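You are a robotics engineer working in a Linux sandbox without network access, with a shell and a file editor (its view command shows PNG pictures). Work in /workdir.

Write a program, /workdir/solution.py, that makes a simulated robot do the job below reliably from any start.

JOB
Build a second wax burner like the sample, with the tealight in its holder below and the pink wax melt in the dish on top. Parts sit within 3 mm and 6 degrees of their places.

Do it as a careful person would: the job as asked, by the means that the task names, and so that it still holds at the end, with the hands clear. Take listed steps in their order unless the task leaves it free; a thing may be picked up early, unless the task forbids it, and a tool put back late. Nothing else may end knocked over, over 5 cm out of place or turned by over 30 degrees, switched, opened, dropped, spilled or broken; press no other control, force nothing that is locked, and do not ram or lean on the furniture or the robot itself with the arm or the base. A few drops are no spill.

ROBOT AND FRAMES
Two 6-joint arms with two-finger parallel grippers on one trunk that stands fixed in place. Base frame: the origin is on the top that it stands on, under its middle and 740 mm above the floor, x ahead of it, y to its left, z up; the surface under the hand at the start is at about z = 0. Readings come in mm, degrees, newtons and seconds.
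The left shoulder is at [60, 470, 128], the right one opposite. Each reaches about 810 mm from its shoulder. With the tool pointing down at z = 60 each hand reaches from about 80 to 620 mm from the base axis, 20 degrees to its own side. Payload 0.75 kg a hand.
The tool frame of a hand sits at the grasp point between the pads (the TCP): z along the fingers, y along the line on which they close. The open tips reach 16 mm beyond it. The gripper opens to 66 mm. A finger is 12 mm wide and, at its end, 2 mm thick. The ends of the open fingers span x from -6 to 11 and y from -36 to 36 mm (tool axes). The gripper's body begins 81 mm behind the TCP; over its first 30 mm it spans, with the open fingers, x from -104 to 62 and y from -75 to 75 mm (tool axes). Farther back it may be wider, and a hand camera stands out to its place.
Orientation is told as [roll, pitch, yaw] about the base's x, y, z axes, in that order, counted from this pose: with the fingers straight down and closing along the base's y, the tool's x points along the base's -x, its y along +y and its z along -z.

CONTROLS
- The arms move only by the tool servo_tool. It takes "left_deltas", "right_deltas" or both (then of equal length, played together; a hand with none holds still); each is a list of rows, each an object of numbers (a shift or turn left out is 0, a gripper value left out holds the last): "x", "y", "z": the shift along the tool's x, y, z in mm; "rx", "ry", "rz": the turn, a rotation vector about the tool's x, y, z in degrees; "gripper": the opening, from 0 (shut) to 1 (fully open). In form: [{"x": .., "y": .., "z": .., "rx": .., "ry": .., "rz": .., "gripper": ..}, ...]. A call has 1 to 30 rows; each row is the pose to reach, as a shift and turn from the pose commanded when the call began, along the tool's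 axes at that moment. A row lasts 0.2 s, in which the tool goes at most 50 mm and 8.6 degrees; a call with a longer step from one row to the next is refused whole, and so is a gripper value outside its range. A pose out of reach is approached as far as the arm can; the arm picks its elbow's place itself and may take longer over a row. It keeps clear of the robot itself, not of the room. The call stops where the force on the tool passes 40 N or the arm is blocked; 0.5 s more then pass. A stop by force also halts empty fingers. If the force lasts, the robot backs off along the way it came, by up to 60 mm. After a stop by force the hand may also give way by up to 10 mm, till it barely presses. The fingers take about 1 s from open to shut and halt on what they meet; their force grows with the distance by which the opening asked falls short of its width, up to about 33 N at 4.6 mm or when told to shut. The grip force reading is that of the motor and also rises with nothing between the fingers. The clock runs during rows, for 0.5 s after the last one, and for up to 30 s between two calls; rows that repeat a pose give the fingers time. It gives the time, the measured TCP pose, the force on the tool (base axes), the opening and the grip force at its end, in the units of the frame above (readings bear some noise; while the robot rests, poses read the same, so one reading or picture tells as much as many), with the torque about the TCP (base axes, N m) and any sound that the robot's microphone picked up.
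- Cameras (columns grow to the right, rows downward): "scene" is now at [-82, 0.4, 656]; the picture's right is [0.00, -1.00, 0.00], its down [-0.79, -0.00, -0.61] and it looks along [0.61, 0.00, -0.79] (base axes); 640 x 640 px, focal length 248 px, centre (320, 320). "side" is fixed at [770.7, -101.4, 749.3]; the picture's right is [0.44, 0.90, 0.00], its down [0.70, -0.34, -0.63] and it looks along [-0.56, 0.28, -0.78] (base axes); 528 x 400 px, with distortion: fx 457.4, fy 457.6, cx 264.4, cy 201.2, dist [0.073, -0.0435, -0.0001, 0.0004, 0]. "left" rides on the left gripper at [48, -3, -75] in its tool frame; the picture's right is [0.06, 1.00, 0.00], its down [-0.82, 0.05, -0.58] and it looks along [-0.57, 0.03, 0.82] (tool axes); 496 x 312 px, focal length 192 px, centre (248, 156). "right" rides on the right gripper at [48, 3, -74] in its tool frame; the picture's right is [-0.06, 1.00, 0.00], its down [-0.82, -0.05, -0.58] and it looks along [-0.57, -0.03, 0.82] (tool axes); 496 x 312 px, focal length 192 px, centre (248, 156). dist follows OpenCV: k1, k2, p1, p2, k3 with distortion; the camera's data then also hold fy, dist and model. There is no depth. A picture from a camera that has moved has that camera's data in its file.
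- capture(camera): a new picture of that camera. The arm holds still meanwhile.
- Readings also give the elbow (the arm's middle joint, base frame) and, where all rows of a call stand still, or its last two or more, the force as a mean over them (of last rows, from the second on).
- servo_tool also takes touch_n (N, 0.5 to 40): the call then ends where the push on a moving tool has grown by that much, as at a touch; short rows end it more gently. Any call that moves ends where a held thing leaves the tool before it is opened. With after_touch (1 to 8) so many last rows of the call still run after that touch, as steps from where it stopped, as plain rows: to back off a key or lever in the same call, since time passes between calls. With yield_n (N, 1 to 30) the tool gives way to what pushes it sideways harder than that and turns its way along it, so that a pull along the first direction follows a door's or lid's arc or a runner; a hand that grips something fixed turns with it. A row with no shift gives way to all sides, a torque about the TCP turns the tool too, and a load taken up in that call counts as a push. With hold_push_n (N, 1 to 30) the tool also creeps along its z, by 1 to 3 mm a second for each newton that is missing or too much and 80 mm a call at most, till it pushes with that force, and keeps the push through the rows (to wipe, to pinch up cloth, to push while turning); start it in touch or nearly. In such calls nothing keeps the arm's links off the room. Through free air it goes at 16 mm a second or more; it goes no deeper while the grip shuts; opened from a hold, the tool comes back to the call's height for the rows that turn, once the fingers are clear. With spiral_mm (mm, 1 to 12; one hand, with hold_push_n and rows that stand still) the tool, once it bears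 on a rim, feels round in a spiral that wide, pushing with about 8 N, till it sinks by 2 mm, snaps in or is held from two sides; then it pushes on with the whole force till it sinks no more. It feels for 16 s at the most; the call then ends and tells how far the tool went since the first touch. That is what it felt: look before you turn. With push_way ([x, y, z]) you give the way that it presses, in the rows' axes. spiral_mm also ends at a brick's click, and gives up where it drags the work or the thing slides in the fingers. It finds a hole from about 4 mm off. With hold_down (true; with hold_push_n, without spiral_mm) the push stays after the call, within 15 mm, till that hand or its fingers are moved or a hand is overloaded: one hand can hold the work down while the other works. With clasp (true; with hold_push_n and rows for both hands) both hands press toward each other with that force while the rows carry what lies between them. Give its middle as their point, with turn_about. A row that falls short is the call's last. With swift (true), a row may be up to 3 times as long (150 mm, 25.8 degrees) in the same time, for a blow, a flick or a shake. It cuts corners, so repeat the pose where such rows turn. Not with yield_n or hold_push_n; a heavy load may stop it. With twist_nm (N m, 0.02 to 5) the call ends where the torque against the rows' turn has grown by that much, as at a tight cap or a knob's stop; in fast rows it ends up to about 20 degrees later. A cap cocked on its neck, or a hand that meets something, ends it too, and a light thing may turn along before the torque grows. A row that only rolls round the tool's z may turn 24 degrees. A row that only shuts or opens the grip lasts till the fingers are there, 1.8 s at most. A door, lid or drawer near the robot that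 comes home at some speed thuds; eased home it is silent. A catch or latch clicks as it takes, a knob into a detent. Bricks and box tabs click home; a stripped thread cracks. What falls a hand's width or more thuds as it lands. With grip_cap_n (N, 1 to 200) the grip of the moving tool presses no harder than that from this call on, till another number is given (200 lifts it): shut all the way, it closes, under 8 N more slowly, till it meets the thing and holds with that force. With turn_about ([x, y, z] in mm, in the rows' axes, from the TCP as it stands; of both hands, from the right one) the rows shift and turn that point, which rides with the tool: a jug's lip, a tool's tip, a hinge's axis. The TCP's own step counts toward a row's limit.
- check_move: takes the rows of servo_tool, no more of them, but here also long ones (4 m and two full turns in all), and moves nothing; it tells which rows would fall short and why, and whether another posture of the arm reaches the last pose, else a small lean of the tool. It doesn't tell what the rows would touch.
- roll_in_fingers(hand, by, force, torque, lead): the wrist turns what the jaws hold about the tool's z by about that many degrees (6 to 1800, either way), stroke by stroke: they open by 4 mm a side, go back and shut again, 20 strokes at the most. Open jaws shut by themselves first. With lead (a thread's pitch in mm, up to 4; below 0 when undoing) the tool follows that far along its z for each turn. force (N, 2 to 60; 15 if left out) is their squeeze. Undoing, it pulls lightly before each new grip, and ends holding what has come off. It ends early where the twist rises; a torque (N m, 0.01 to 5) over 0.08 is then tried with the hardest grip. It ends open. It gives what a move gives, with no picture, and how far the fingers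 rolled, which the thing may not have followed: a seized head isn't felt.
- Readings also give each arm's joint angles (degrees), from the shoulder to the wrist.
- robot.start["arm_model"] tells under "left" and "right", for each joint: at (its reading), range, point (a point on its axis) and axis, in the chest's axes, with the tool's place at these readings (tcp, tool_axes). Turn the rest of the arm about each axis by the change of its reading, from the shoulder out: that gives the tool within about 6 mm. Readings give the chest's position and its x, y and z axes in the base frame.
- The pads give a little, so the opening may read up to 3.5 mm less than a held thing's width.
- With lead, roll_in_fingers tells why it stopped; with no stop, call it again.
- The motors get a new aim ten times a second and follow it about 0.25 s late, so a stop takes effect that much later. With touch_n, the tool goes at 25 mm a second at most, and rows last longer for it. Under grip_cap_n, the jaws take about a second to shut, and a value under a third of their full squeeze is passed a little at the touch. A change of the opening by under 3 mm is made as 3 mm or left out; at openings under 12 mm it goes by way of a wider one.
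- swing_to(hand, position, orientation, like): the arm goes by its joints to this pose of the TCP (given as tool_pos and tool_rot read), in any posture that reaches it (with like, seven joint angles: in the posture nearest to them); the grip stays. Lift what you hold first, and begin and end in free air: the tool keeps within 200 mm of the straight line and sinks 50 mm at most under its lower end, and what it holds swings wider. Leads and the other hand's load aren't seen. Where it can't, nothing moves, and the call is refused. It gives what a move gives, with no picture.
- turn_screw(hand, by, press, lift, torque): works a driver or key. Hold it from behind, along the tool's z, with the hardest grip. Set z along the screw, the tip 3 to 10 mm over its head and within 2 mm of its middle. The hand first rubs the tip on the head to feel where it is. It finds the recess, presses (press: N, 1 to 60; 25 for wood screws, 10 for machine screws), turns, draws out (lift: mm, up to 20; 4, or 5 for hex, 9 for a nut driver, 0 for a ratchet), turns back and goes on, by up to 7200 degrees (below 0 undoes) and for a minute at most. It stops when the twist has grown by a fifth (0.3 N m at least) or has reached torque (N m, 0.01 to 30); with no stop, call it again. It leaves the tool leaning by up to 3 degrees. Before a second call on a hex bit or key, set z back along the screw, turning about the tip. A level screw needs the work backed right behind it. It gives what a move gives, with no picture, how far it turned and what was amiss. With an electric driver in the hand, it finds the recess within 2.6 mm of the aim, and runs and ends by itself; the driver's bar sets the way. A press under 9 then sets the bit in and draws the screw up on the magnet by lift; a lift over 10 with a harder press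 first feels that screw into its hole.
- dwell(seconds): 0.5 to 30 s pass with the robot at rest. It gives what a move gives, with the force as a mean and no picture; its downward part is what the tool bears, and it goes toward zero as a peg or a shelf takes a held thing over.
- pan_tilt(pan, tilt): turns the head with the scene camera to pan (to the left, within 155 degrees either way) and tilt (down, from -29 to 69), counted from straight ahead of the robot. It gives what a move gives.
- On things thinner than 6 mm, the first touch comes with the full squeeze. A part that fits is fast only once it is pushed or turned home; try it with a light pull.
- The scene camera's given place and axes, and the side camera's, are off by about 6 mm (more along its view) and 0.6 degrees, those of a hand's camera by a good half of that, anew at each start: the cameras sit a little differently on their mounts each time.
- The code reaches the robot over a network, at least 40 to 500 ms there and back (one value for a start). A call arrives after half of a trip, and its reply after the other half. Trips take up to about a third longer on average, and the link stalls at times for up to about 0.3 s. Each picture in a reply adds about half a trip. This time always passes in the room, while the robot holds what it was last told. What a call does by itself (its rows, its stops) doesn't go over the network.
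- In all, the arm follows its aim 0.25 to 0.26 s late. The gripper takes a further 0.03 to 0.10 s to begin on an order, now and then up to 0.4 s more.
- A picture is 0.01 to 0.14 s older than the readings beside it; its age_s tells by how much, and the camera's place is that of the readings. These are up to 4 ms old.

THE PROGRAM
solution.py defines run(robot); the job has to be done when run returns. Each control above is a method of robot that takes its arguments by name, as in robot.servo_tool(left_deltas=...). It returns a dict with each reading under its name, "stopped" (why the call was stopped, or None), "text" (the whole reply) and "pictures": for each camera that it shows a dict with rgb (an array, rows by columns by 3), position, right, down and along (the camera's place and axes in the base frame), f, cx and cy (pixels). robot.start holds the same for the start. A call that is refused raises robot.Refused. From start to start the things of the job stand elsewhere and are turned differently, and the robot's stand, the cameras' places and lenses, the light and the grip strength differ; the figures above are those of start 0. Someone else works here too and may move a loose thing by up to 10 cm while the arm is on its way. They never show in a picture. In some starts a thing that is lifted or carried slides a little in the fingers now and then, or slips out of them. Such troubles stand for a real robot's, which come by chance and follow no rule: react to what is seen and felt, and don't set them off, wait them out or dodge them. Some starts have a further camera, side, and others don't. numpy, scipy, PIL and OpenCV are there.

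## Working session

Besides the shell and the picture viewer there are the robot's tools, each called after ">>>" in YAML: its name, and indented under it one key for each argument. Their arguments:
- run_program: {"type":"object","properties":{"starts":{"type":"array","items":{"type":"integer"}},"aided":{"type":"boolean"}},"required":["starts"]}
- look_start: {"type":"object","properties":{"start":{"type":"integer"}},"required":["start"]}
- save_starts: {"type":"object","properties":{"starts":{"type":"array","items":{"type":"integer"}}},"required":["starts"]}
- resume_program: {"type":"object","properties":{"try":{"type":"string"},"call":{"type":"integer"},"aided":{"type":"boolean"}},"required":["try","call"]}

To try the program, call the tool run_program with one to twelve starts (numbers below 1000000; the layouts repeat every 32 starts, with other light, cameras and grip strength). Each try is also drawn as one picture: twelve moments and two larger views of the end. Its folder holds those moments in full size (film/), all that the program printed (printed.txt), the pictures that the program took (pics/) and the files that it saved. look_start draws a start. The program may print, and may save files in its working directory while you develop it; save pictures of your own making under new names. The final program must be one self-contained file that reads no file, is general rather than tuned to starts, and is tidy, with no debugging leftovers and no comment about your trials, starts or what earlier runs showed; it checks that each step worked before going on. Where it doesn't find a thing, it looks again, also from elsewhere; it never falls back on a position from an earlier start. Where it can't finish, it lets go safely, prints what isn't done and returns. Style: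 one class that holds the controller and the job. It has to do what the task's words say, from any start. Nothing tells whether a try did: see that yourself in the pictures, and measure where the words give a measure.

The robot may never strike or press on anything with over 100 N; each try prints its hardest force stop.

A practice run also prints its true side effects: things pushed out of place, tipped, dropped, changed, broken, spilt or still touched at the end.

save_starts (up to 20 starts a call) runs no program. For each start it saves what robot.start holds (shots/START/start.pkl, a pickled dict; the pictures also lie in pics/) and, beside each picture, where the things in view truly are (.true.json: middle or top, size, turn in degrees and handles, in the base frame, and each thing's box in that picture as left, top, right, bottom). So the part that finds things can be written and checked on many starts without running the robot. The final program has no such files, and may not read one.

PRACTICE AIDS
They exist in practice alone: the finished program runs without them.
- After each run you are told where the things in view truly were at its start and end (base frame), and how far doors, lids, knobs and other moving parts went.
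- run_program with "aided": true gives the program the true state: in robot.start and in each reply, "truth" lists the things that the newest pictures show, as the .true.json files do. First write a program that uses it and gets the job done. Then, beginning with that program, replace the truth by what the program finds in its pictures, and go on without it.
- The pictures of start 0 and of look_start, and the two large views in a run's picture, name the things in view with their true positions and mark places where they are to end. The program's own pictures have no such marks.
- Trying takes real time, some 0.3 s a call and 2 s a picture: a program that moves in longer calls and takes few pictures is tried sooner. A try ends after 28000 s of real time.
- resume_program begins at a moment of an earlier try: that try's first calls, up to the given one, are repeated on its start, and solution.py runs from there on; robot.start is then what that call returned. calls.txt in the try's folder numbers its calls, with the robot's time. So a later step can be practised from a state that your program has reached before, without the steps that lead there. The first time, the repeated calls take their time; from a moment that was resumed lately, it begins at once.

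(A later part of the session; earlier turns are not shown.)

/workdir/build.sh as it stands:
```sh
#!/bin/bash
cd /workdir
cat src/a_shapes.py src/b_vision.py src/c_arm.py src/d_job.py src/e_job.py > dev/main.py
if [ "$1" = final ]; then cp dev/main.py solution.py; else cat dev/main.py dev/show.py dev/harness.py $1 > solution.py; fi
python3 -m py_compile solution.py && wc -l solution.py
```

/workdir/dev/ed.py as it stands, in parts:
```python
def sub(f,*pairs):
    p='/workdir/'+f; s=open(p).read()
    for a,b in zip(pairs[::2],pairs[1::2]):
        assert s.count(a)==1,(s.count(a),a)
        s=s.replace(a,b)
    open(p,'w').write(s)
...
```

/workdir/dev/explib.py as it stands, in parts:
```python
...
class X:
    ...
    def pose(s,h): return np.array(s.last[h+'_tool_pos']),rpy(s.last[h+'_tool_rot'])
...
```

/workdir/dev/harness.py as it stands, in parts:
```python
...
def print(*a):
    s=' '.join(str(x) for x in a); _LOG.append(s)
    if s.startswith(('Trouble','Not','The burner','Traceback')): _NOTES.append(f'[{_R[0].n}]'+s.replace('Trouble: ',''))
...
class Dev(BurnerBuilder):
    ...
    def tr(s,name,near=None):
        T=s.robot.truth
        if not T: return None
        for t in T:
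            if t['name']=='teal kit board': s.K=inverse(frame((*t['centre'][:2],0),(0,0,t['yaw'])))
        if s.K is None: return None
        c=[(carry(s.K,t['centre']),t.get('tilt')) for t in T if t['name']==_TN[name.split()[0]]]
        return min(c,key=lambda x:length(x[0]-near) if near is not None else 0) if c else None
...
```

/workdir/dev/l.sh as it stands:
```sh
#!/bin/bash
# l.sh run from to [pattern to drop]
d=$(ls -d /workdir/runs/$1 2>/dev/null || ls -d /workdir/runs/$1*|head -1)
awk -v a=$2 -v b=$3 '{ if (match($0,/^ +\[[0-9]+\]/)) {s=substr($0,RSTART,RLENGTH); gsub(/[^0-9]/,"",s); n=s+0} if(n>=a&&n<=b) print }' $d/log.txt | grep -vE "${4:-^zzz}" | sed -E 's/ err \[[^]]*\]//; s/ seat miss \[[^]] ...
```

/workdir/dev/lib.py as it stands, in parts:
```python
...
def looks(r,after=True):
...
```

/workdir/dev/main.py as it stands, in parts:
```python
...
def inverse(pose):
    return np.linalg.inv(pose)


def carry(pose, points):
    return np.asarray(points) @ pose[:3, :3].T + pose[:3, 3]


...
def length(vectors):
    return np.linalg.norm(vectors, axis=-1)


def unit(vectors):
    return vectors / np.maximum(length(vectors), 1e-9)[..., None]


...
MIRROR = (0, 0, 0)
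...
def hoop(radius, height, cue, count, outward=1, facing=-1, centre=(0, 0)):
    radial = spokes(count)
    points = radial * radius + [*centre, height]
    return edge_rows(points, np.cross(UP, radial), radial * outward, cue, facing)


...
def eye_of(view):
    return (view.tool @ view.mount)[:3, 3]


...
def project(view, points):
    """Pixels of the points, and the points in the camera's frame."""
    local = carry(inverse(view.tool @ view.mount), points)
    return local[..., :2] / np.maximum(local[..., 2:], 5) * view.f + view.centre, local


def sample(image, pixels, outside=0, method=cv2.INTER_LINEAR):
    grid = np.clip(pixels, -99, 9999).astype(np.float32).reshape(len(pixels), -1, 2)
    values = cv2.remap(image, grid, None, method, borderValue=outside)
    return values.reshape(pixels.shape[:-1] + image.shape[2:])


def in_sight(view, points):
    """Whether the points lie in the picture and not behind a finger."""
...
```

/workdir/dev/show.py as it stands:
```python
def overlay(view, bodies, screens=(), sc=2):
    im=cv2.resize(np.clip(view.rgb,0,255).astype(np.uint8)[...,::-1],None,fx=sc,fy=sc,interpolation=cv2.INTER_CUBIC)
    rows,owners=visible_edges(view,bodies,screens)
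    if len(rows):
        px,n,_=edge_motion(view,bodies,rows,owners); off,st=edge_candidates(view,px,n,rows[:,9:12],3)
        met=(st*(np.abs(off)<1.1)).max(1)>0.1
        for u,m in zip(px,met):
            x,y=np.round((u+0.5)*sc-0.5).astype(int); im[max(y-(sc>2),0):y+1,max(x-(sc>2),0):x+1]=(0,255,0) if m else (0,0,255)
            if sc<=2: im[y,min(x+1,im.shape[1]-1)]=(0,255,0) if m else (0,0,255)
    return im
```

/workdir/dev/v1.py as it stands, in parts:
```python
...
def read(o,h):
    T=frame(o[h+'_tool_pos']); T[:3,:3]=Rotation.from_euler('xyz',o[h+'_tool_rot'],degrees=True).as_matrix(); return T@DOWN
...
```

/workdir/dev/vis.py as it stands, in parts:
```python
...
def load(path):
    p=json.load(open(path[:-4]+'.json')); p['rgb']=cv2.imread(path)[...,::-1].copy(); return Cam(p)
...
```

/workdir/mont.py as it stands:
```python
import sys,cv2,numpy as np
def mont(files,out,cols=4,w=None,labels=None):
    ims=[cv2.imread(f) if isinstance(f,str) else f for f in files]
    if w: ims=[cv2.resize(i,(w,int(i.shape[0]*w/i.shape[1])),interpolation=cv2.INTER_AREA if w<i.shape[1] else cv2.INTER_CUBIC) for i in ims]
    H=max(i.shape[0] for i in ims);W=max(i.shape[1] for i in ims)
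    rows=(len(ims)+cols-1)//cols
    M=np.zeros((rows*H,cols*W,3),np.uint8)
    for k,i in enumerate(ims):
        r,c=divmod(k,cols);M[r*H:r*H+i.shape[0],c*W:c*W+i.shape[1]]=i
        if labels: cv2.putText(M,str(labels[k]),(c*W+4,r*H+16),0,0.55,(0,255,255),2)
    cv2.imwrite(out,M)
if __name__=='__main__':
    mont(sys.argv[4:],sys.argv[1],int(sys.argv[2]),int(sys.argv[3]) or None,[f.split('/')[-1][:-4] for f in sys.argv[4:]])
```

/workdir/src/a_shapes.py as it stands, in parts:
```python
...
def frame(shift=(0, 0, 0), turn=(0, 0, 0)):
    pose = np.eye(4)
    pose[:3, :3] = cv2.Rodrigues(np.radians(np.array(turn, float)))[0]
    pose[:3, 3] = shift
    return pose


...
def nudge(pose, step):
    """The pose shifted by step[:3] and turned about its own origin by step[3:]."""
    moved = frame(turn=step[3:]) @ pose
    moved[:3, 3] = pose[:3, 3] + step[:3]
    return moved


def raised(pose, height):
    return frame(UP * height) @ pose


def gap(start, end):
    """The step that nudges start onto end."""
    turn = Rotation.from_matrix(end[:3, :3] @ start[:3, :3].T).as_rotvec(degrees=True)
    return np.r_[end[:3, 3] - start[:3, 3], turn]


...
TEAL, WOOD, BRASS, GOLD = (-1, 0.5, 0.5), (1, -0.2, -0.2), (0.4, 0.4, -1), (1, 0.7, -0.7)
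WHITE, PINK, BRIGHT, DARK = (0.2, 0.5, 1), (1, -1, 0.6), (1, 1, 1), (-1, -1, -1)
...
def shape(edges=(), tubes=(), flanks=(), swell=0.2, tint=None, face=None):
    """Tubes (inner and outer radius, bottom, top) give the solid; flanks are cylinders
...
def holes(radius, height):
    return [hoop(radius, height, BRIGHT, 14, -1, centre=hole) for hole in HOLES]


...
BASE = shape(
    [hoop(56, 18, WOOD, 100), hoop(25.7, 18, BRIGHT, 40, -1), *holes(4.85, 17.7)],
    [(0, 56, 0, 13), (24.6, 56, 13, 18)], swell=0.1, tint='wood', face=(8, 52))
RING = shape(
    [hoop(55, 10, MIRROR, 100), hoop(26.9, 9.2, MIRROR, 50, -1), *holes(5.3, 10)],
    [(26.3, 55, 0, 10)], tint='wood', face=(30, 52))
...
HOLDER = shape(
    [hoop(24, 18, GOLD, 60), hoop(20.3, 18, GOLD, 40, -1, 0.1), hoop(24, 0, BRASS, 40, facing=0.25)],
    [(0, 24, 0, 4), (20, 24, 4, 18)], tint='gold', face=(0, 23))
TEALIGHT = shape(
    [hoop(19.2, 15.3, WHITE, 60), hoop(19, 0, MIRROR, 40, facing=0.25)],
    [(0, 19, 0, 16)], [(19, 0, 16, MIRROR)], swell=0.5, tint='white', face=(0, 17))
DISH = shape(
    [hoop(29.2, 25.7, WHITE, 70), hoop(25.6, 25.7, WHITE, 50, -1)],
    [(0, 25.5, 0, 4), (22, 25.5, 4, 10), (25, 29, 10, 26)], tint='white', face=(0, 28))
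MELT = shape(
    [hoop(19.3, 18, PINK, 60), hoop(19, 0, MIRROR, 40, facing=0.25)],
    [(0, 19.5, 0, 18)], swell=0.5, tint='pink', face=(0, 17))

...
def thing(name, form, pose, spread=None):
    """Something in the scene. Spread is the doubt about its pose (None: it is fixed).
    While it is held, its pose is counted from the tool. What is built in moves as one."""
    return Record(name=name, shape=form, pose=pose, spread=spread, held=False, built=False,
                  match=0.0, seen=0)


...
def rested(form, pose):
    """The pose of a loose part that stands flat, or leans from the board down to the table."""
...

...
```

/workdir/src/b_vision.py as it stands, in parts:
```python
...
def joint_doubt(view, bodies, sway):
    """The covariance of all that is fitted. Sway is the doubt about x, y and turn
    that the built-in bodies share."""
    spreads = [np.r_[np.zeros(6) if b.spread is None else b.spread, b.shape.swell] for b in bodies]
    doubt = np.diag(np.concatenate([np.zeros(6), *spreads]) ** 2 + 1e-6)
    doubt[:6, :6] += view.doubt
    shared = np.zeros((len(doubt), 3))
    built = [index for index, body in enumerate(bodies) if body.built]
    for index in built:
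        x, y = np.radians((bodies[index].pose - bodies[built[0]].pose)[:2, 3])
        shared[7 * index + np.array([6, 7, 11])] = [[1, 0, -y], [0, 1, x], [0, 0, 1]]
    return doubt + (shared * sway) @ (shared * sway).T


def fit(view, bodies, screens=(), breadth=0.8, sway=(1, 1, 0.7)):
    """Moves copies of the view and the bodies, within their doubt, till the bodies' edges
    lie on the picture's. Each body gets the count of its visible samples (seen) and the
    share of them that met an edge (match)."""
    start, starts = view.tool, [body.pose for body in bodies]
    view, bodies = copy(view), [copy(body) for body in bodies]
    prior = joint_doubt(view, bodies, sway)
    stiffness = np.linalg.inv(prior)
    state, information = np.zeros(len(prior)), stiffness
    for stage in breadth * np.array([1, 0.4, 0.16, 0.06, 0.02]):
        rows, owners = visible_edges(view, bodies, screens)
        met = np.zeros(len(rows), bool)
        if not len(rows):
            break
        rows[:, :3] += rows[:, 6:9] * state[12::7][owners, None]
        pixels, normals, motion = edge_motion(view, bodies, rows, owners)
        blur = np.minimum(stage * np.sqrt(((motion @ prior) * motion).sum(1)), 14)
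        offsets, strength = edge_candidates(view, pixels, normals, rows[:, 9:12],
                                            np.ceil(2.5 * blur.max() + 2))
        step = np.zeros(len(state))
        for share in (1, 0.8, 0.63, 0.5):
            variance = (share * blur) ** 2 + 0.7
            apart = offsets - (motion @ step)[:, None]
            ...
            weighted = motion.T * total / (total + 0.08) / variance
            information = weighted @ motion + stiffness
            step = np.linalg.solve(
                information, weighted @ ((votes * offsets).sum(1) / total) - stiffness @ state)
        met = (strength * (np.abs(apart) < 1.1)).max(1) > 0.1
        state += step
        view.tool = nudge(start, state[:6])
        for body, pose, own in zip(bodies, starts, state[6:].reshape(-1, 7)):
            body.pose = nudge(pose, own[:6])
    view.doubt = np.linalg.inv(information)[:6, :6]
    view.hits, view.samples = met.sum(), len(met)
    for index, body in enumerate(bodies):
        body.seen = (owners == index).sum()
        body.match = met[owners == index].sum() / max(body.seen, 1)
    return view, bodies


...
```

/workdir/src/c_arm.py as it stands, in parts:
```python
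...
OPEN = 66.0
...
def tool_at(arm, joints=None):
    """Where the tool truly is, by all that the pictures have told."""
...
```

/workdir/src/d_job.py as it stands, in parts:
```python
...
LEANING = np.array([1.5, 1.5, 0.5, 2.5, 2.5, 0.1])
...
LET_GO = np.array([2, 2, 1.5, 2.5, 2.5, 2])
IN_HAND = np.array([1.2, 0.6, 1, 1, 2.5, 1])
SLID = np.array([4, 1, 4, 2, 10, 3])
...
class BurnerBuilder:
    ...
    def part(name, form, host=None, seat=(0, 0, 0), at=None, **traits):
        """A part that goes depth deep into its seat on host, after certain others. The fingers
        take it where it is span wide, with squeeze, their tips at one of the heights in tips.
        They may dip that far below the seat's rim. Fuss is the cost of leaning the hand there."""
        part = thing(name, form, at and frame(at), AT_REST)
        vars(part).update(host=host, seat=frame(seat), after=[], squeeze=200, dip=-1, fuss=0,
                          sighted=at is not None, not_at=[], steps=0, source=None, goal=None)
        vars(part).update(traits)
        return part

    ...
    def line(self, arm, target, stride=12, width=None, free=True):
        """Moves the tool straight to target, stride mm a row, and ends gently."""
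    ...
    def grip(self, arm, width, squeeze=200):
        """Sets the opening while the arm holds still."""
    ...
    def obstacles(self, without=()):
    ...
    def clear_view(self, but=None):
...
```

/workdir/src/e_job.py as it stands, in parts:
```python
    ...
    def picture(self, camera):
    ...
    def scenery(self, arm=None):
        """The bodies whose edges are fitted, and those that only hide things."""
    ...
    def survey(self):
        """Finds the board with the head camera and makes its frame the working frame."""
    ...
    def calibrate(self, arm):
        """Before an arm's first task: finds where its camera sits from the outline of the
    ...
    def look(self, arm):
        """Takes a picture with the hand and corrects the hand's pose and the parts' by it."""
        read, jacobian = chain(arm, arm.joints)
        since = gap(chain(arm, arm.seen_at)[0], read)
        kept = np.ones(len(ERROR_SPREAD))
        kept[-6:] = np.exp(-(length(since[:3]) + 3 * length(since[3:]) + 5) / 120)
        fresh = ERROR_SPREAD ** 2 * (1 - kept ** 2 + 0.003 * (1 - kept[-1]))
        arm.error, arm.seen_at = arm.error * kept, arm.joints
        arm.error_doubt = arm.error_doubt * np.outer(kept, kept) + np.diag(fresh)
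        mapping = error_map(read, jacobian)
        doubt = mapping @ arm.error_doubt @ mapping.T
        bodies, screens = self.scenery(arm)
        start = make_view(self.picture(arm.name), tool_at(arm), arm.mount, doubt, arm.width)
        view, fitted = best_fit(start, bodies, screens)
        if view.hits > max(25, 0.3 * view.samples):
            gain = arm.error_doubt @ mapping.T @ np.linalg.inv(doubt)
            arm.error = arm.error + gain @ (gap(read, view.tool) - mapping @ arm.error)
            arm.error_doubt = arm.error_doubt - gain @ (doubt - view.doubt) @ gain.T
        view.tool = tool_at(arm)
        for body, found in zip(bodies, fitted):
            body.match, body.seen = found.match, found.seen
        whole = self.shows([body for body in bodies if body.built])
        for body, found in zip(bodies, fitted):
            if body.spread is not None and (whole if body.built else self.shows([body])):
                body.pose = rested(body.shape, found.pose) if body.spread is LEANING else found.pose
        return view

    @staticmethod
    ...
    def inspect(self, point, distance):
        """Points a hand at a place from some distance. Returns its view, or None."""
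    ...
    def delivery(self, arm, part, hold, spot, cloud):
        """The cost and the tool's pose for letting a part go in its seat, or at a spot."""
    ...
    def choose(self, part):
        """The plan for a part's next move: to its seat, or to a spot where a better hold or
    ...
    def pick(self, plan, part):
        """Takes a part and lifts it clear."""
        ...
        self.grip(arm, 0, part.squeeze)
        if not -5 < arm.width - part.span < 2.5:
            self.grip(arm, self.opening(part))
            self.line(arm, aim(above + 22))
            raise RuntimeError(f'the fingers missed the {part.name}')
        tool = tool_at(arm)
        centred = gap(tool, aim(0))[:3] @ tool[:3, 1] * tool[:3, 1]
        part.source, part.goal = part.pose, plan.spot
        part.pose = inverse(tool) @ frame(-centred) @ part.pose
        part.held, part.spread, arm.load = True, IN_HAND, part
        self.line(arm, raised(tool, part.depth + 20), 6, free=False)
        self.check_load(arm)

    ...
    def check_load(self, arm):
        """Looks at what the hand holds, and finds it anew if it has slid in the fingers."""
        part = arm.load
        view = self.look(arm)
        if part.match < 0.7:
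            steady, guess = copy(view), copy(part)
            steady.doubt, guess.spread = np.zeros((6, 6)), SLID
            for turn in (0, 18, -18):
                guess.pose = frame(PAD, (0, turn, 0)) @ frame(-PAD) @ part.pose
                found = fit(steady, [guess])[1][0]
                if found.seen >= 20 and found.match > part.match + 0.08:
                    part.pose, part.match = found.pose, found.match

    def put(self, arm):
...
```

View /workdir/pics/z.png

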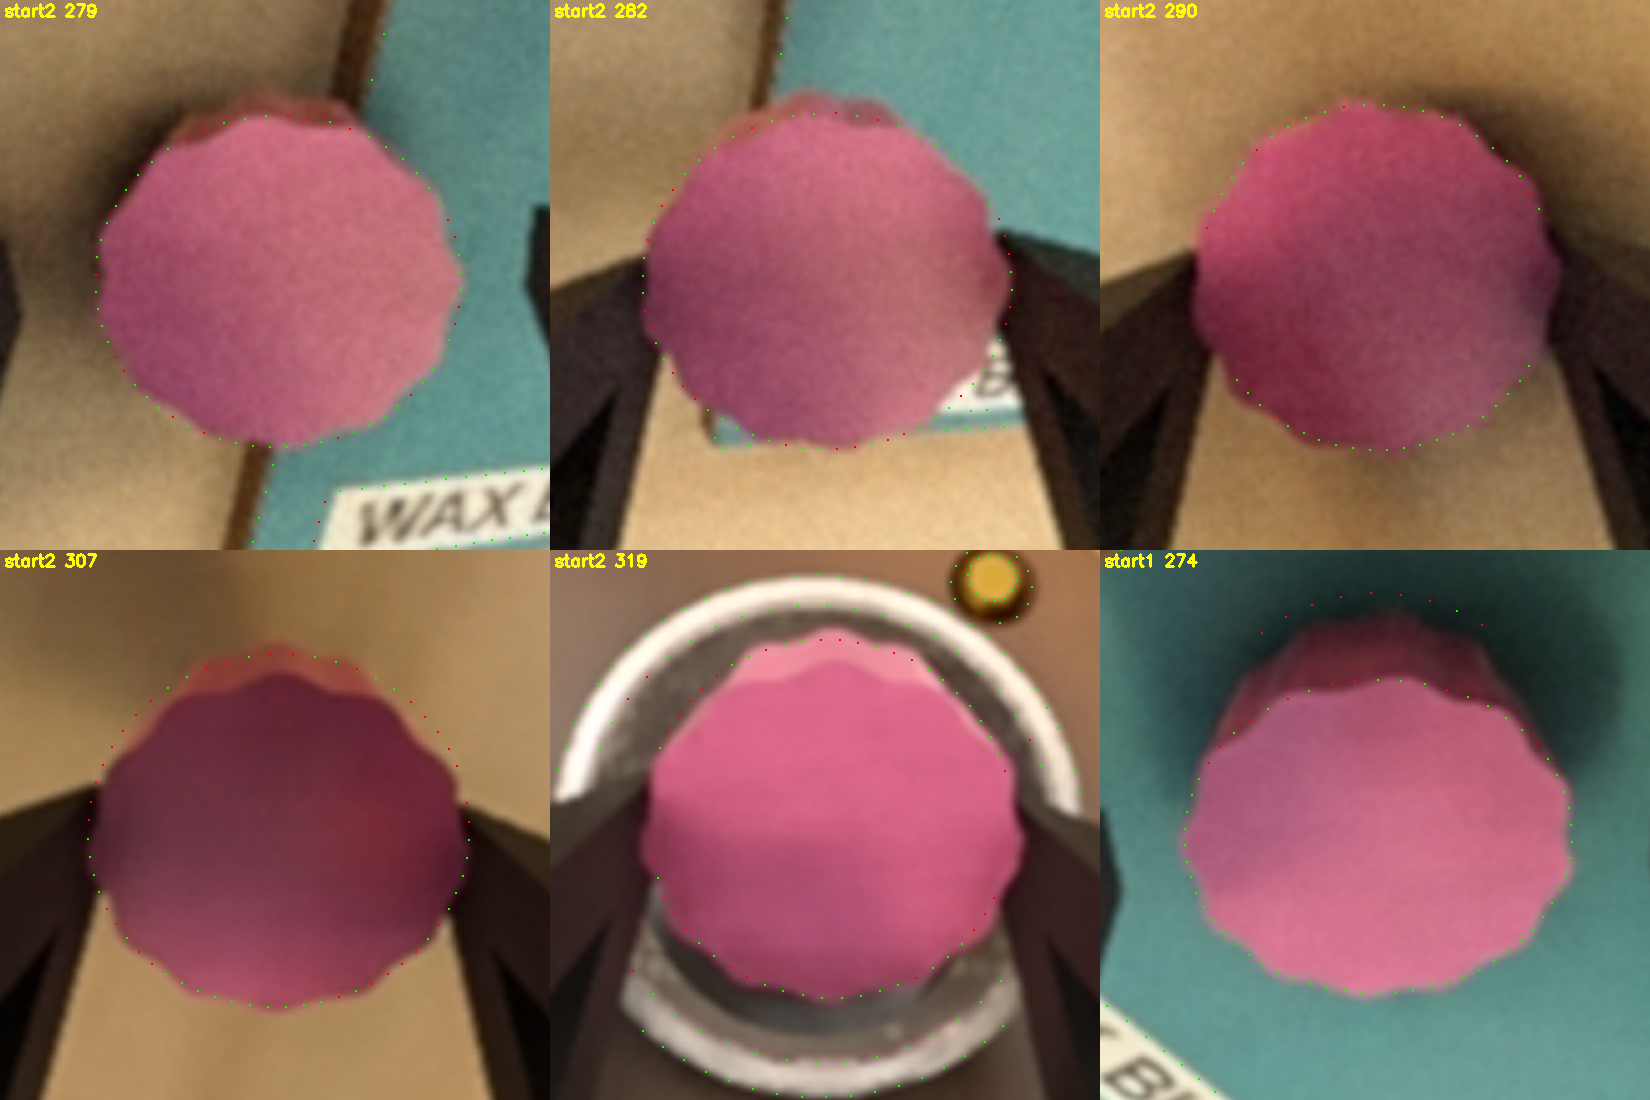

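```bash
cd /workdir/dev && cat > sh1.py <<'E'
from lib import *
# mean colour profiles across a hoop, for flat parts seen obliquely
name=sys.argv[1]; R,Z=float(sys.argv[2]),float(sys.argv[3]); out=[]
for r in ['011_start0','011_start3','011_start4','012_start1','012_start2','012_start8','012_start10','012_start12','012_start13','012_start14']:
    for n,(v,B) in looks(r).items():
        if v.who!='pick': continue
        for b in B:
            if b.name!=name or b.held or b.pose[2,2]<.999: continue
            e=carry(inverse(b.pose),eye_of(v)); d=length(e)
            if d>150 or length(e[:2])<30: continue
            rows=hoop(R,Z,MIRROR,72); rows=rows[(rows[:,6:8]@unit(e[:2]))>.9]
            p=carry(b.pose,rows[:,:3]); o=rows[:,6:9]@b.pose[:3,:3].T
            if not in_sight(v,p).all(): continue
            dr=np.arange(-5,3,.1); pts=p[:,None]+o[:,None]*dr[:,None]
            c=sample(v.rgb,project(v,pts)[0],method=cv2.INTER_CUBIC); g=length(c[:,4:]-c[:,:-4]).mean(0)
            out.append((np.degrees(np.arctan2(length(e[:2])-R,e[2]-Z)),d,dr[2:-2][g.argmax()],g.max()))
for x in sorted(out): print('%.0f deg d%.0f dr %.1f g%.0f'%x,end=' | ')
E
python3 sh1.py melt 19 0; echo; echo; python3 sh1.py tealight 19 0; echo; echo;  python3 sh1.py tealight 19 16
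```

```text
8 deg d136 dr -2.5 g53 | 10 deg d144 dr -2.6 g37 | 10 deg d143 dr -2.6 g14 | 10 deg d148 dr -3.4 g27 | 11 deg d146 dr -3.6 g23 | 11 deg d123 dr -4.3 g30 | 11 deg d128 dr -2.9 g29 | 11 deg d125 dr -3.2 g33 | 11 deg d130 dr -4.2 g23 | 11 deg d149 dr -3.4 g39 | 11 deg d140 dr -3.7 g19 | 11 deg d129 dr -3.8 g32 | 12 deg d131 dr -4.2 g15 | 12 deg d126 dr -2.4 g13 | 12 deg d145 dr -4.2 g23 | 12 deg d115 dr -2.6 g18 | 13 deg d107 dr -3.0 g28 | 13 deg d123 dr -4.6 g16 | 13 deg d113 dr -4.2 g27 | 13 deg d112 dr -2.2 g25 | 13 deg d131 dr -4.8 g21 | 14 deg d120 dr -2.3 g15 | 14 deg d114 dr -2.3 g15 | 14 deg d110 dr -2.7 g16 | 14 deg d109 dr -4.6 g32 | 14 deg d134 dr -2.5 g31 | 15 deg d107 dr -2.6 g9 | 15 deg d106 dr -2.5 g14 | 15 deg d115 dr -2.7 g11 | 16 deg d119 dr -2.6 g37 | 20 deg d148 dr -2.4 g9 | 22 deg d129 dr -2.3 g10 | 23 deg d113 dr -2.3 g10 | 30 deg d139 dr -2.3 g43 | 31 deg d132 dr -2.4 g10 | 31 deg d143 dr -2.6 g50 | 32 deg d119 dr -2.4 g36 | 32 deg d123 dr 2.6 g49 | 33 deg d114 dr -2.2 g10 | 34 deg d106 dr 2.7 g43 | 34 deg d103 dr -2.1 g32 | 51 deg d143 dr -2.7 g11 | 

10 deg d149 dr -2.4 g80 | 10 deg d142 dr -2.4 g49 | 12 deg d129 dr -2.7 g96 | 12 deg d137 dr -3.1 g46 | 13 deg d125 dr -4.4 g40 | 13 deg d120 dr -3.5 g52 | 14 deg d111 dr -4.3 g63 | 15 deg d109 dr -4.4 g40 | 16 deg d104 dr -4.7 g46 | 20 deg d147 dr 2.6 g5 | 22 deg d128 dr -0.1 g8 | 24 deg d110 dr 0.1 g9 | 32 deg d126 dr 0.1 g6 | 32 deg d127 dr -3.3 g6 | 33 deg d145 dr -3.6 g7 | 33 deg d111 dr 0.2 g7 | 34 deg d109 dr 0.3 g8 | 40 deg d141 dr 0.4 g28 | 41 deg d140 dr -0.8 g10 | 41 deg d118 dr 0.5 g25 | 42 deg d122 dr 0.5 g12 | 44 deg d101 dr 0.6 g28 | 46 deg d100 dr -0.9 g23 | 

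11 deg d149 dr 0.7 g101 | 12 deg d142 dr 0.7 g45 | 13 deg d129 dr 0.9 g110 | 14 deg d137 dr 0.7 g54 | 15 deg d125 dr -0.4 g45 | 15 deg d120 dr 0.6 g56 | 16 deg d111 dr 0.3 g71 | 18 deg d109 dr 0.5 g46 | 19 deg d104 dr 0.6 g59 | 22 deg d147 dr 0.1 g82 | 26 deg d128 dr 0.1 g81 | 29 deg d110 dr 0.2 g75 | 37 deg d126 dr 0.2 g130 | 37 deg d127 dr 0.2 g74 | 37 deg d145 dr 0.1 g62 | 39 deg d111 dr 0.1 g139 | 40 deg d109 dr 0.3 g62 | 45 deg d141 dr 0.1 g103 | 46 deg d140 dr -0.4 g97 | 48 deg d118 dr 0.2 g115 | 49 deg d122 dr -0.2 g94 | 53 deg d101 dr 0.4 g102 | 55 deg d100 dr -0.4 g91 | 
```

```bash
cd /workdir && cat > /tmp/e1.py <<'E'
import sys; sys.path.insert(0,'/workdir/dev')
from ed import *
sub('src/a_shapes.py',
"[hoop(56, 18, WOOD, 100),","[hoop(55.8, 18, WOOD, 100),",
"[hoop(55, 10, MIRROR, 100), hoop(26.9, 9.2, MIRROR, 50, -1), *holes(5.3, 10)]","[hoop(54.9, 9.6, MIRROR, 100), hoop(26.8, 8.7, MIRROR, 50, -1), *holes(5.7, 10)]",
"[hoop(24, 18, GOLD, 60), hoop(20.3, 18, GOLD, 40, -1, 0.1), hoop(24, 0, BRASS, 40, facing=0.25)],\n    [(0, 24, 0, 4), (20, 24, 4, 18)]",
"[hoop(24.1, 16.8, GOLD, 60), hoop(20.9, 17.4, GOLD, 40, -1, 0.1),\n     hoop(24, 0, BRASS, 40, facing=0.25)],\n    [(0, 24, 0, 4), (20.3, 24, 4, 17.8)]",
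"hoop(19.2, 15.3, WHITE, 60)","hoop(19.1, 15.9, WHITE, 60)",
"[(19, 0, 16, MIRROR)], swell=0.5,","[(19, 0, 16, MIRROR)], swell=0.35,",
"[hoop(29.2, 25.7, WHITE, 70), hoop(25.6, 25.7, WHITE, 50, -1)]","[hoop(28.9, 25.9, WHITE, 70), hoop(25.6, 25.9, WHITE, 50, -1)]",
"[hoop(19.3, 18, PINK, 60), hoop(19, 0, MIRROR, 40, facing=0.25)],\n    [(0, 19.5, 0, 18)], swell=0.5,",
"[hoop(19.3, 18, PINK, 60), hoop(16.6, 0, MIRROR, 40, facing=0.35)],\n    [(0, 16.6, 0, 12), (0, 19.5, 12, 18)], swell=0.35,",
"""                  match=0.0, seen=0)""","""                  match=0.0, seen=0, swell=0.0)""",
)
sub('src/b_vision.py',
"""    spreads = [np.r_[np.zeros(6) if b.spread is None else b.spread, b.shape.swell] for b in bodies]
""","""    spreads = [np.r_[np.zeros(6) if body.spread is None else body.spread,
                     0.1 if body.held else body.shape.swell] for body in bodies]
""",
"""    share of them that met an edge (match).\"\"\"
""","""    share of them that met an edge (match). What is held keeps the swell that it had.\"\"\"
""",
"""    state, information = np.zeros(len(prior)), stiffness
""","""    state, information = np.zeros(len(prior)), stiffness
    swells = np.array([body.swell * body.held for body in bodies])
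""",
"rows[:, 6:9] * state[12::7][owners, None]","rows[:, 6:9] * (swells + state[12::7])[owners, None]",
"""            body.pose = nudge(pose, own[:6])
""","""            body.pose = nudge(pose, own[:6])
            body.swell = body.swell if body.held else own[6]
""")
sub('src/c_arm.py',"IN_HAND = np.array([1.2, 0.6, 1, 1, 2.5, 1])","IN_HAND = np.array([1.2, 0.6, 1, 0.7, 1, 1])")
sub('src/e_job.py',
"""        bodies, screens = self.scenery(arm)
        start =""","""        bodies, screens = self.scenery(arm)
        if arm.load is not None:
            arm.load.pose = arm.load.grasp
        start =""",
"""                body.pose = rested(body.shape, found.pose) if body.spread is LEANING else found.pose
""","""                body.pose = rested(body.shape, found.pose) if body.spread is LEANING else found.pose
                body.swell = found.swell
""",
"""        part.pose = inverse(tool) @ frame(-centred) @ part.pose
""","""        part.pose = part.grasp = inverse(tool) @ frame(-centred) @ part.pose
""",
"""                    part.pose, part.match = found.pose, found.match
""","""                    part.pose, part.grasp, part.match = found.pose, found.pose, found.match
""")
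sub('src/d_job.py',"steps=0, source=None, goal=None)","steps=0, source=None, goal=None,\n                          grasp=None)")
E
python3 /tmp/e1.py && cat > dev/x1.py <<'E'

def run(robot):
    d=Dev(robot); d.survey()
    rng=np.random.default_rng(int(abs(robot.start['right_tool_pos'][0]*10+robot.start['left_tool_pos'][1]*10)))
    for p in d.parts[:2]: p.steps=99
    frac=[rng.uniform(0,.3),rng.uniform(.3,.7),rng.uniform(.7,1)]; rng.shuffle(frac)
    try:
      for leg,f in zip(d.parts[2:5],frac):
        plan=d.choose(leg)
        if not plan.arm.calibrated: d.calibrate(plan.arm); plan=d.choose(leg)
        d.pick(plan,leg); arm=plan.arm
        tool=d.delivery(arm,leg,inverse(leg.pose),None,d.obstacles([d.base]))[1]
        t0=tool_at(arm); d.line(arm,nudge(t0,f*gap(t0,raised(tool,27))))
        at=(tool_at(arm)@leg.pose)[:3,3]
        arm.load=None; leg.held=False; leg.pose=None; leg.sighted=False
        d.grip(arm,22); d.robot.dwell(seconds=2)
        d.line(arm,raised(tool_at(arm),50),width=OPEN); d.look(arm)
        v=d.inspect(at*[1,1,0],200)
        T=[(carry(d.K,t['centre']).round(),t['tilt'],t['yaw']) for t in d.robot.truth if t['name']=='brass leg'] if d.tr('base') else None
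        print('Trouble: drop',round(f,2),at,T)
        for c,t,y in T:
            if t>10: d.inspect(c*[1,1,0],130)
      d.clear_view(); d.picture('scene')
    except BaseException: print(traceback.format_exc())
    open('log.txt','w').write('\n'.join(_LOG)+'\n')
    pickle.dump((d.dump,d.robot.log,d.room),open('dump.pkl','wb'))
    builtins.print((' | '.join(_NOTES))[-700:])
E
./build.sh dev/x1.py
```

```text
1525 solution.pyTraceback (most recent call last):
  File "/tmp/e1.py", line 32, in <module>
    sub('src/c_arm.py',"IN_HAND = np.array([1.2, 0.6, 1, 1, 2.5, 1])","IN_HAND = np.array([1.2, 0.6, 1, 0.7, 1, 1])")
    ~~~^^^^^^^^^^^^^^^^^^^^^^^^^^^^^^^^^^^^^^^^^^^^^^^^^^^^^^^^^^^^^^^^^^^^^^^^^^^^^^^^^^^^^^^^^^^^^^^^^^^^^^^^^^^^^^
  File "/workdir/dev/ed.py", line 4, in sub
    assert s.count(a)==1,(s.count(a),a)
           ^^^^^^^^^^^^^
AssertionError: (0, 'IN_HAND = np.array([1.2, 0.6, 1, 1, 2.5, 1])')
cat: dev/x1.py: No such file or directory
```

>>> run_program:
  starts: [0,5,9,11]
  aided: true

```text
start 0: the program ran to its end; ended at 400 s after 251 calls; force stops 0; side effects: none; picture: runs/013_start0/film.png
truly, at the start (base frame, mm): burner base middle [368.0, 184.0, 18.0], turned 86.0 degrees; brass leg middle [448.0, 291.0, 65.0], turned 86.0 degrees; brass leg middle [398.0, 294.0, 65.0], turned 86.0 degrees; brass leg middle [348.0, 297.0, 65.0], turned 86.0 degrees; tealight holder middle [465.0, 120.0, 18.0], turned 86.0 degrees; white tealight middle [377.0, -91.0, 21.0], turned 53.0 degrees; burner ring middle [363.0, 42.0, 23.0], turned 86.0 degrees; melt dish middle [251.0, -108.0, 13.0], turned -75.0 degrees; pink wax melt middle [452.0, -67.0, 18.0], turned -41.0 degrees; sample burner middle [380.0, 412.0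, 70.0], turned 86.0 degrees; teal kit board middle [406.0, 182.0, 15.0], turned 86.0 degrees
truly, at the end (base frame, mm): burner base middle [369.0, 183.0, 18.0], turned 86.0 degrees; brass leg middle [393.0, 218.0, 67.0], turned 56.0 degrees; brass leg middle [388.0, 146.0, 67.0], turned 71.0 degrees; brass leg middle [328.0, 186.0, 67.0], turned 176.0 degrees; tealight holder middle [370.0, 183.0, 31.0], turned 86.0 degrees; white tealight middle [369.0, 183.0, 38.0], turned 69.0 degrees; burner ring middle [370.0, 183.0, 112.0], turned 87.0 degrees; melt dish middle [369.0, 183.0, 118.0], turned -44.0 degrees; pink wax melt middle [365.0, 183.0, 118.0], turned 66.0 degrees; sample burner middle [380.0, 412.0, 70.0], turned 86.0 degrees; purple t-shirt middle [334.0, -502.0, 33.0], its own corners (two of the hem, then the upper outer ends) [[361.0, -458.0, 35.0], [370.0, -481.0, 1.0], [328.0, -542.0, 1.0], [310.0, -385.0, 11.0]], the middle of its top edge [272.0, -495.0, 2.0], 18% lying open; teal kit board middle [406.0, 182.0, 15.0], turned 86.0 degrees; red tape gun middle [196.0, 729.0, 29.0], turned 100.0 degrees
[251]The burner is built. calls 251 time 399.9 cpu 34

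start 5: the program ran to its end; ended at 464 s after 282 calls; force stops 0; side effects: none; picture: runs/013_start5/film.png
truly, at the start (base frame, mm): burner base middle [359.0, 241.0, 18.0], turned 84.0 degrees; brass leg middle [444.0, 344.0, 65.0], turned 84.0 degrees; brass leg middle [394.0, 350.0, 65.0], turned 84.0 degrees; brass leg middle [345.0, 355.0, 65.0], turned 84.0 degrees; tealight holder middle [453.0, 172.0, 18.0], turned 84.0 degrees; white tealight middle [420.0, -84.0, 16.0], turned -126.0 degrees; burner ring middle [347.0, 99.0, 23.0], turned 84.0 degrees; melt dish middle [256.0, 4.0, 20.0], turned 78.0 degrees; pink wax melt middle [492.0, 44.0, 15.0], turned -177.0 degrees; sample burner middle [382.0, 468.0, 70.0], turned 84.0 degrees; teal kit board middle [397.0, 237.0, 15.0], turned 84.0 degrees; red tape gun middle [196.0, 729.0, 29.0], turned 100.0 degrees
truly, at the end (base frame, mm): burner base middle [360.0, 241.0, 18.0], turned 84.0 degrees; brass leg middle [385.0, 275.0, 67.0], turned 98.0 degrees; brass leg middle [377.0, 202.0, 67.0], turned 84.0 degrees; brass leg middle [318.0, 245.0, 67.0], turned -173.0 degrees; tealight holder middle [360.0, 240.0, 31.0], turned 84.0 degrees; white tealight middle [360.0, 241.0, 38.0], turned -82.0 degrees; burner ring middle [360.0, 240.0, 112.0], turned 84.0 degrees; melt dish middle [361.0, 240.0, 118.0], turned 124.0 degrees; pink wax melt middle [357.0, 241.0, 118.0], turned -124.0 degrees; sample burner middle [382.0, 468.0, 70.0], turned 84.0 degrees; purple t-shirt middle [334.0, -502.0, 33.0], its own corners (two of the hem, then the upper outer ends) [[361.0, -458.0, 35.0], [370.0, -481.0, 1.0], [328.0, -542.0, 1.0], [310.0, -385.0, 11.0]], the middle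 of its top edge [272.0, -495.0, 2.0], 18% lying open; teal kit board middle [397.0, 237.0, 15.0], turned 84.0 degrees; red tape gun middle [196.0, 729.0, 29.0], turned 100.0 degrees
[231]the melt slipped out of the fingers | [282]The burner is built. calls 282 time 464.4 cpu 41

start 9: the program ran to its end; ended at 418 s after 237 calls; force stops 0; side effects: none; picture: runs/013_start9/film.png
truly, at the start (base frame, mm): burner base middle [343.0, 235.0, 18.0], turned 92.0 degrees; brass leg middle [412.0, 350.0, 65.0], turned 92.0 degrees; brass leg middle [362.0, 348.0, 65.0], turned 92.0 degrees; brass leg middle [312.0, 346.0, 65.0], turned 92.0 degrees; tealight holder middle [507.0, 31.0, 14.0], turned -115.0 degrees; white tealight middle [452.0, 99.0, 21.0], turned 92.0 degrees; burner ring middle [351.0, 93.0, 23.0], turned 92.0 degrees; melt dish middle [301.0, -26.0, 22.0], turned 156.0 degrees; pink wax melt middle [450.0, -70.0, 15.0], turned -167.0 degrees; purple t-shirt middle [334.0, -502.0, 33.0], its own corners (two of the hem, then the upper outer ends) [[361.0, -458.0, 35.0], [370.0, -481.0, 1.0], [328.0, -542.0, 1.0], [310.0, -385.0, 11.0]], the middle of its top edge [272.0, -495.0, 2.0], 18% lying open; teal kit board middle [381.0, 236.0, 15.0], turned 92.0 degrees; sample burner middle [334.0, 463.0, 70.0], turned 92.0 degrees
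truly, at the end (base frame, mm): burner base middle [343.0, 236.0, 18.0], turned 91.0 degrees; brass leg middle [363.0, 272.0, 67.0], turned 45.0 degrees; brass leg middle [365.0, 199.0, 67.0], turned 86.0 degrees; brass leg middle [301.0, 235.0, 67.0], turned -179.0 degrees; tealight holder middle [343.0, 235.0, 31.0], turned -57.0 degrees; white tealight middle [343.0, 234.0, 38.0], turned 79.0 degrees; burner ring middle [344.0, 235.0, 112.0], turned 91.0 degrees; melt dish middle [344.0, 235.0, 118.0], turned 155.0 degrees; pink wax melt middle [343.0, 235.0, 118.0], turned -171.0 degrees; sample burner middle [334.0, 463.0, 70.0], turned 92.0 degrees; purple t-shirt middle [334.0, -502.0, 33.0], its own corners (two of the hem, then the upper outer ends) [[361.0, -458.0, 35.0], [370.0, -481.0, 1.0], [328.0, -542.0, 1.0], [310.0, -385.0, 11.0]], the middle of its top edge [272.0, -495.0, 2.0], 18% lying open; teal kit board middle [381.0, 236.0, 15.0], turned 92.0 degrees; red tape gun middle [196.0, 729.0, 29.0], turned 100.0 degrees
[237]The burner is built. calls 237 time 418.0 cpu 34

start 11: the program ran to its end; ended at 451 s after 307 calls; force stops 0; side effects: none; picture: runs/013_start11/film.png
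truly, at the start (base frame, mm): burner base middle [391.0, 237.0, 18.0], turned 89.0 degrees; brass leg middle [467.0, 347.0, 65.0], turned 89.0 degrees; brass leg middle [417.0, 349.0, 65.0], turned 89.0 degrees; brass leg middle [367.0, 350.0, 65.0], turned 89.0 degrees; tealight holder middle [517.0, 386.0, 18.0], turned -20.0 degrees; white tealight middle [502.0, -116.0, 12.0], turned 57.0 degrees; burner ring middle [391.0, 95.0, 23.0], turned 89.0 degrees; melt dish middle [420.0, -61.0, 22.0], turned 29.0 degrees; pink wax melt middle [253.0, -101.0, 9.0], turned 79.0 degrees; purple t-shirt middle [335.0, -502.0, 33.0], its own corners (two of the hem, then the upper outer ends) [[361.0, -458.0, 35.0], [370.0, -481.0, 1.0], [328.0, -542.0, 1.0], [310.0, -385.0, 11.0]], the middle of its top edge [272.0, -495.0, 2.0], 18% lying open; sample burner middle [394.0, 465.0, 70.0], turned 89.0 degrees; teal kit board middle [429.0, 236.0, 15.0], turned 89.0 degrees
truly, at the end (base frame, mm): burner base middle [391.0, 236.0, 18.0], turned 89.0 degrees; brass leg middle [413.0, 272.0, 67.0], turned 43.0 degrees; brass leg middle [411.0, 200.0, 67.0], turned 88.0 degrees; brass leg middle [349.0, 237.0, 67.0], turned -166.0 degrees; tealight holder middle [390.0, 237.0, 31.0], turned -47.0 degrees; white tealight middle [390.0, 237.0, 38.0], turned 135.0 degrees; burner ring middle [391.0, 95.0, 23.0], turned 89.0 degrees; melt dish middle [420.0, -61.0, 22.0], turned 29.0 degrees; pink wax melt middle [253.0, -101.0, 9.0], turned 79.0 degrees; sample burner middle [394.0, 465.0, 70.0], turned 89.0 degrees; purple t-shirt middle [335.0, -502.0, 33.0], its own corners (two of the hem, then the upper outer ends) [[361.0, -458.0, 35.0], [370.0, -481.0, 1.0],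 [328.0, -542.0, 1.0], [310.0, -385.0, 11.0]], the middle of its top edge [272.0, -495.0, 2.0], 18% lying open; teal kit board middle [429.0, 236.0, 15.0], turned 89.0 degrees; red tape gun middle [196.0, 729.0, 29.0], turned 100.0 degrees
[111]the fingers missed the tealight | [120]the fingers missed the tealight | [132]the fingers missed the tealight | [142]the fingers missed the tealight | [152]the fingers missed the tealight | [163]the fingers missed the tealight | [174]the fingers missed the tealight | [183]the fingers missed the tealight | [193]the fingers missed the tealight | [202]the fingers missed the tealight | [211]the fingers missed the tealight | [307]Not done: tealight, ring, dish, melt calls 307 time 451.1 cpu 47
```

```bash
cd /workdir && python3 - <<'E'
s=open('/tmp/e1.py').read()
i=s.index("sub('src/c_arm.py'")
exec("import sys; sys.path.insert(0,'/workdir/dev')\nfrom ed import *\n"+s[i:].replace("src/c_arm.py","src/d_job.py"))
E
./build.sh; grep -E "mount" runs/013_start*/log.txt | cut -c6-80; W=210 dev/l.sh 013_start11 48 111 'settle|grip|release|put n|travel|pick n' | grep -vE "^ \[[0-9]+\] look" | cut -c1-150 | awk 'NR<12||NR>20'
```

```text
1529 solution.py
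013_start0/log.txt:  mount left [ 47.7  -4.6 -77.6]
013_start0/log.txt:  mount right [ 47.    3.1 -80.2]
013_start11/log.txt:  mount left [ 52.2  -7.1 -81.2]
013_start11/log.txt:  mount right [ 46.2   4.2 -73.9]
013_start5/log.txt:  mount left [ 46.6   2.  -66.9]
013_start5/log.txt:  mount right [ 49.6   2.3 -74.4]
013_start9/log.txt:  mount left [ 43.4   1.4 -74.9]
013_start9/log.txt:  mount right [ 51.7   1.3 -80.1]
 tealight at [-350.7 -82.1 0.] ax(0.0,-0.0) TRUE-est [0. 2.9 0.5] tilt 0 base [-0.6 0.2 -0.]
 search dish True [-297.7 1.8 9.] ax(0.0,-0.0) 0.98/83 TRUE [-297.1 3.8 22.] tilt 0
 search tealight True [-351. -81.4 0.] ax(0.0,-0.0) 0.99/80 TRUE [-350.7 -79.1 12.] tilt 0
 plan tealight right cost 10 q [37.5 41.3 66.8 2.9 60.9 -1.8] lean 12 spot [-220. 260. 0.] 1.8s
== tealight pick 48 73.9
 tealight at [-350.9 -81.1 -0.] ax(0.0,-0.0) TRUE-est [0.3 2. 0.5] tilt 0 base [-0.6 0.2 -0.]
 tealight at [-350.9 -81. -0.] ax(0.0,-0.0) TRUE-est [0.3 1.9 0.5] tilt 0 base [-0.6 0.2 -0.]
 tealight at [-350.9 -81. -0.] ax(0.0,-0.0) TRUE-est [0.2 1.9 0.5] tilt 0 base [-0.6 0.2 -0.]
 tealight held [-7.1 0.1 -26.7] ax(14.2,0.2) at [-351.3 -79. 28.8] ax(1.9,-1.9) TRUE-est [0.2 2.3 0.7] tilt 1 base [-0.6 0.2 -0.]
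== tealight put 60 91.3
 tealight held [-7. 0 -27.1] ax(13.7,1.0) at [-222.9 261.8 11.7] ax(0.6,1.0) TRUE-est [1.2 0.1 0.8] tilt 1 base [-1. 0.7 -0.]
 tealight at [-219.3 259. 0.] ax(-0.0,0.0) TRUE-est [0.8 -0.7 0.5] tilt 0 base [-2.1 0.8 -0.]
 tealight held [-2.4 0.2 -24.1] ax(-2.5,-0.4) at [-219.5 258.8 33.9] ax(1.7,1.0) TRUE-est [1.6 -0.7 0.6] tilt 1 base [-2.1 0.8 -0.]
== tealight put 88 138.9
 tealight held [-3.7 0.1 -23.2] ax(-1.3,-1.5) at [-3.2 36.6 60.4] ax(-0.6,-0.1) TRUE-est [0.7 0.3 -0.9] tilt 2 base [-0.2 -0.2 -0.]
 tealight held [-4.4 0.1 -22.5] ax(-0.0,-1.8) at [1.1 39.4 45.8] ax(-0.9,-1.0) TRUE-est [0.4 -0.2 -1.3] tilt 2 base [-0.2 -0.2 -0.]
 tealight held [-4.9 0.1 -22.] ax(0.8,-1.6) at [1. 38.8 44.5] ax(-0.4,-0.9) TRUE-est [0.4 -0.5 -2.] tilt 2 base [-0.1 -0.2 -0.]
 tealight held [-5. 0 -21.7] ax(0.8,-1.0) at [0.5 38.1 36.4] ax(0.5,-0.4) TRUE-est [-0.2 -1. -1.9] tilt 2 base [-0.2 -0.2 -0.]
 tealight at [-1.3 36.8 27.2] ax(3.8,3.3) TRUE-est [0.9 0.6 -0.6] tilt 0 base [-0.2 -0.2 -0.]
 judged tealight loose
 plan tealight left cost 24 q [34.3 14.5 106.1 2.4 54.6 -11.9] lean 0 spot None 0.6s
== tealight pick 101 156.2
 tealight at [-1.2 36.1 27.9] ax(3.0,5.6) TRUE-est [0.9 0.8 -1.3] tilt 0 base [0. -0.2 -0.]
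 tealight at [-1.2 37. 27.9] ax(3.7,3.1) TRUE-est [0.8 0.4 -1.3] tilt 0 base [-0.1 -0.2 -0.]
 tealight at [-0.9 37.6 28.] ax(2.1,0.9) TRUE-est [0.8 0.2 -1.5] tilt 0 base [0.1 -0.1 -0.]
Trouble: the fingers missed the tealight
 plan tealight left cost 24 q [34.3 15.9 103.5 2.2 58.4 3.1] lean 0 spot None 0.7s
== tealight pick 111 170.4
```

```bash
cd /workdir && cat > dev/x1.py <<'E'

def run(robot):
    d=Dev(robot); d.survey()
    rng=np.random.default_rng(int(abs(robot.start['right_tool_pos'][0]*10+robot.start['left_tool_pos'][1]*10)))
    for p in d.parts[:2]: p.steps=99
    frac=[rng.uniform(0,.3),rng.uniform(.3,.7),rng.uniform(.7,1)]; rng.shuffle(frac)
    try:
      for leg,f in zip(d.parts[2:5],frac):
        plan=d.choose(leg)
        if not plan.arm.calibrated: d.calibrate(plan.arm); plan=d.choose(leg)
        d.pick(plan,leg); arm=plan.arm
        tool=d.delivery(arm,leg,inverse(leg.pose),None,d.obstacles([d.base]))[1]
        t0=tool_at(arm); d.line(arm,nudge(t0,f*gap(t0,raised(tool,27))))
        at=(tool_at(arm)@leg.pose)[:3,3]
        arm.load=None; leg.held=False; leg.pose=None; leg.sighted=False
        d.grip(arm,26); d.robot.dwell(seconds=2)
        d.line(arm,raised(tool_at(arm),50),width=OPEN); d.look(arm)
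        v=d.inspect(at*[1,1,0],200)
        T=[(carry(d.K,t['centre']).round(),t['tilt'],t['yaw']) for t in d.robot.truth if t['name']=='brass leg'] if d.tr('base') else None
        print('Trouble: drop',round(f,2),at,[(c.tolist(),t) for c,t,y in T if t>3 or abs(c[0]-112)>2])
        for c,t,y in T:
            if t>10: d.inspect(c*[1,1,0],130)
      d.clear_view(); d.picture('scene')
    except BaseException: print(traceback.format_exc())
    open('log.txt','w').write('\n'.join(_LOG)+'\n')
    pickle.dump((d.dump,d.robot.log,d.room),open('dump.pkl','wb'))
    builtins.print((' | '.join(_NOTES))[-700:])
E
./build.sh dev/x1.py && tail -3 solution.py
```

```text
1556 solution.py
    open('log.txt','w').write('\n'.join(_LOG)+'\n')
    pickle.dump((d.dump,d.robot.log,d.room),open('dump.pkl','wb'))
    builtins.print((' | '.join(_NOTES))[-700:])
```

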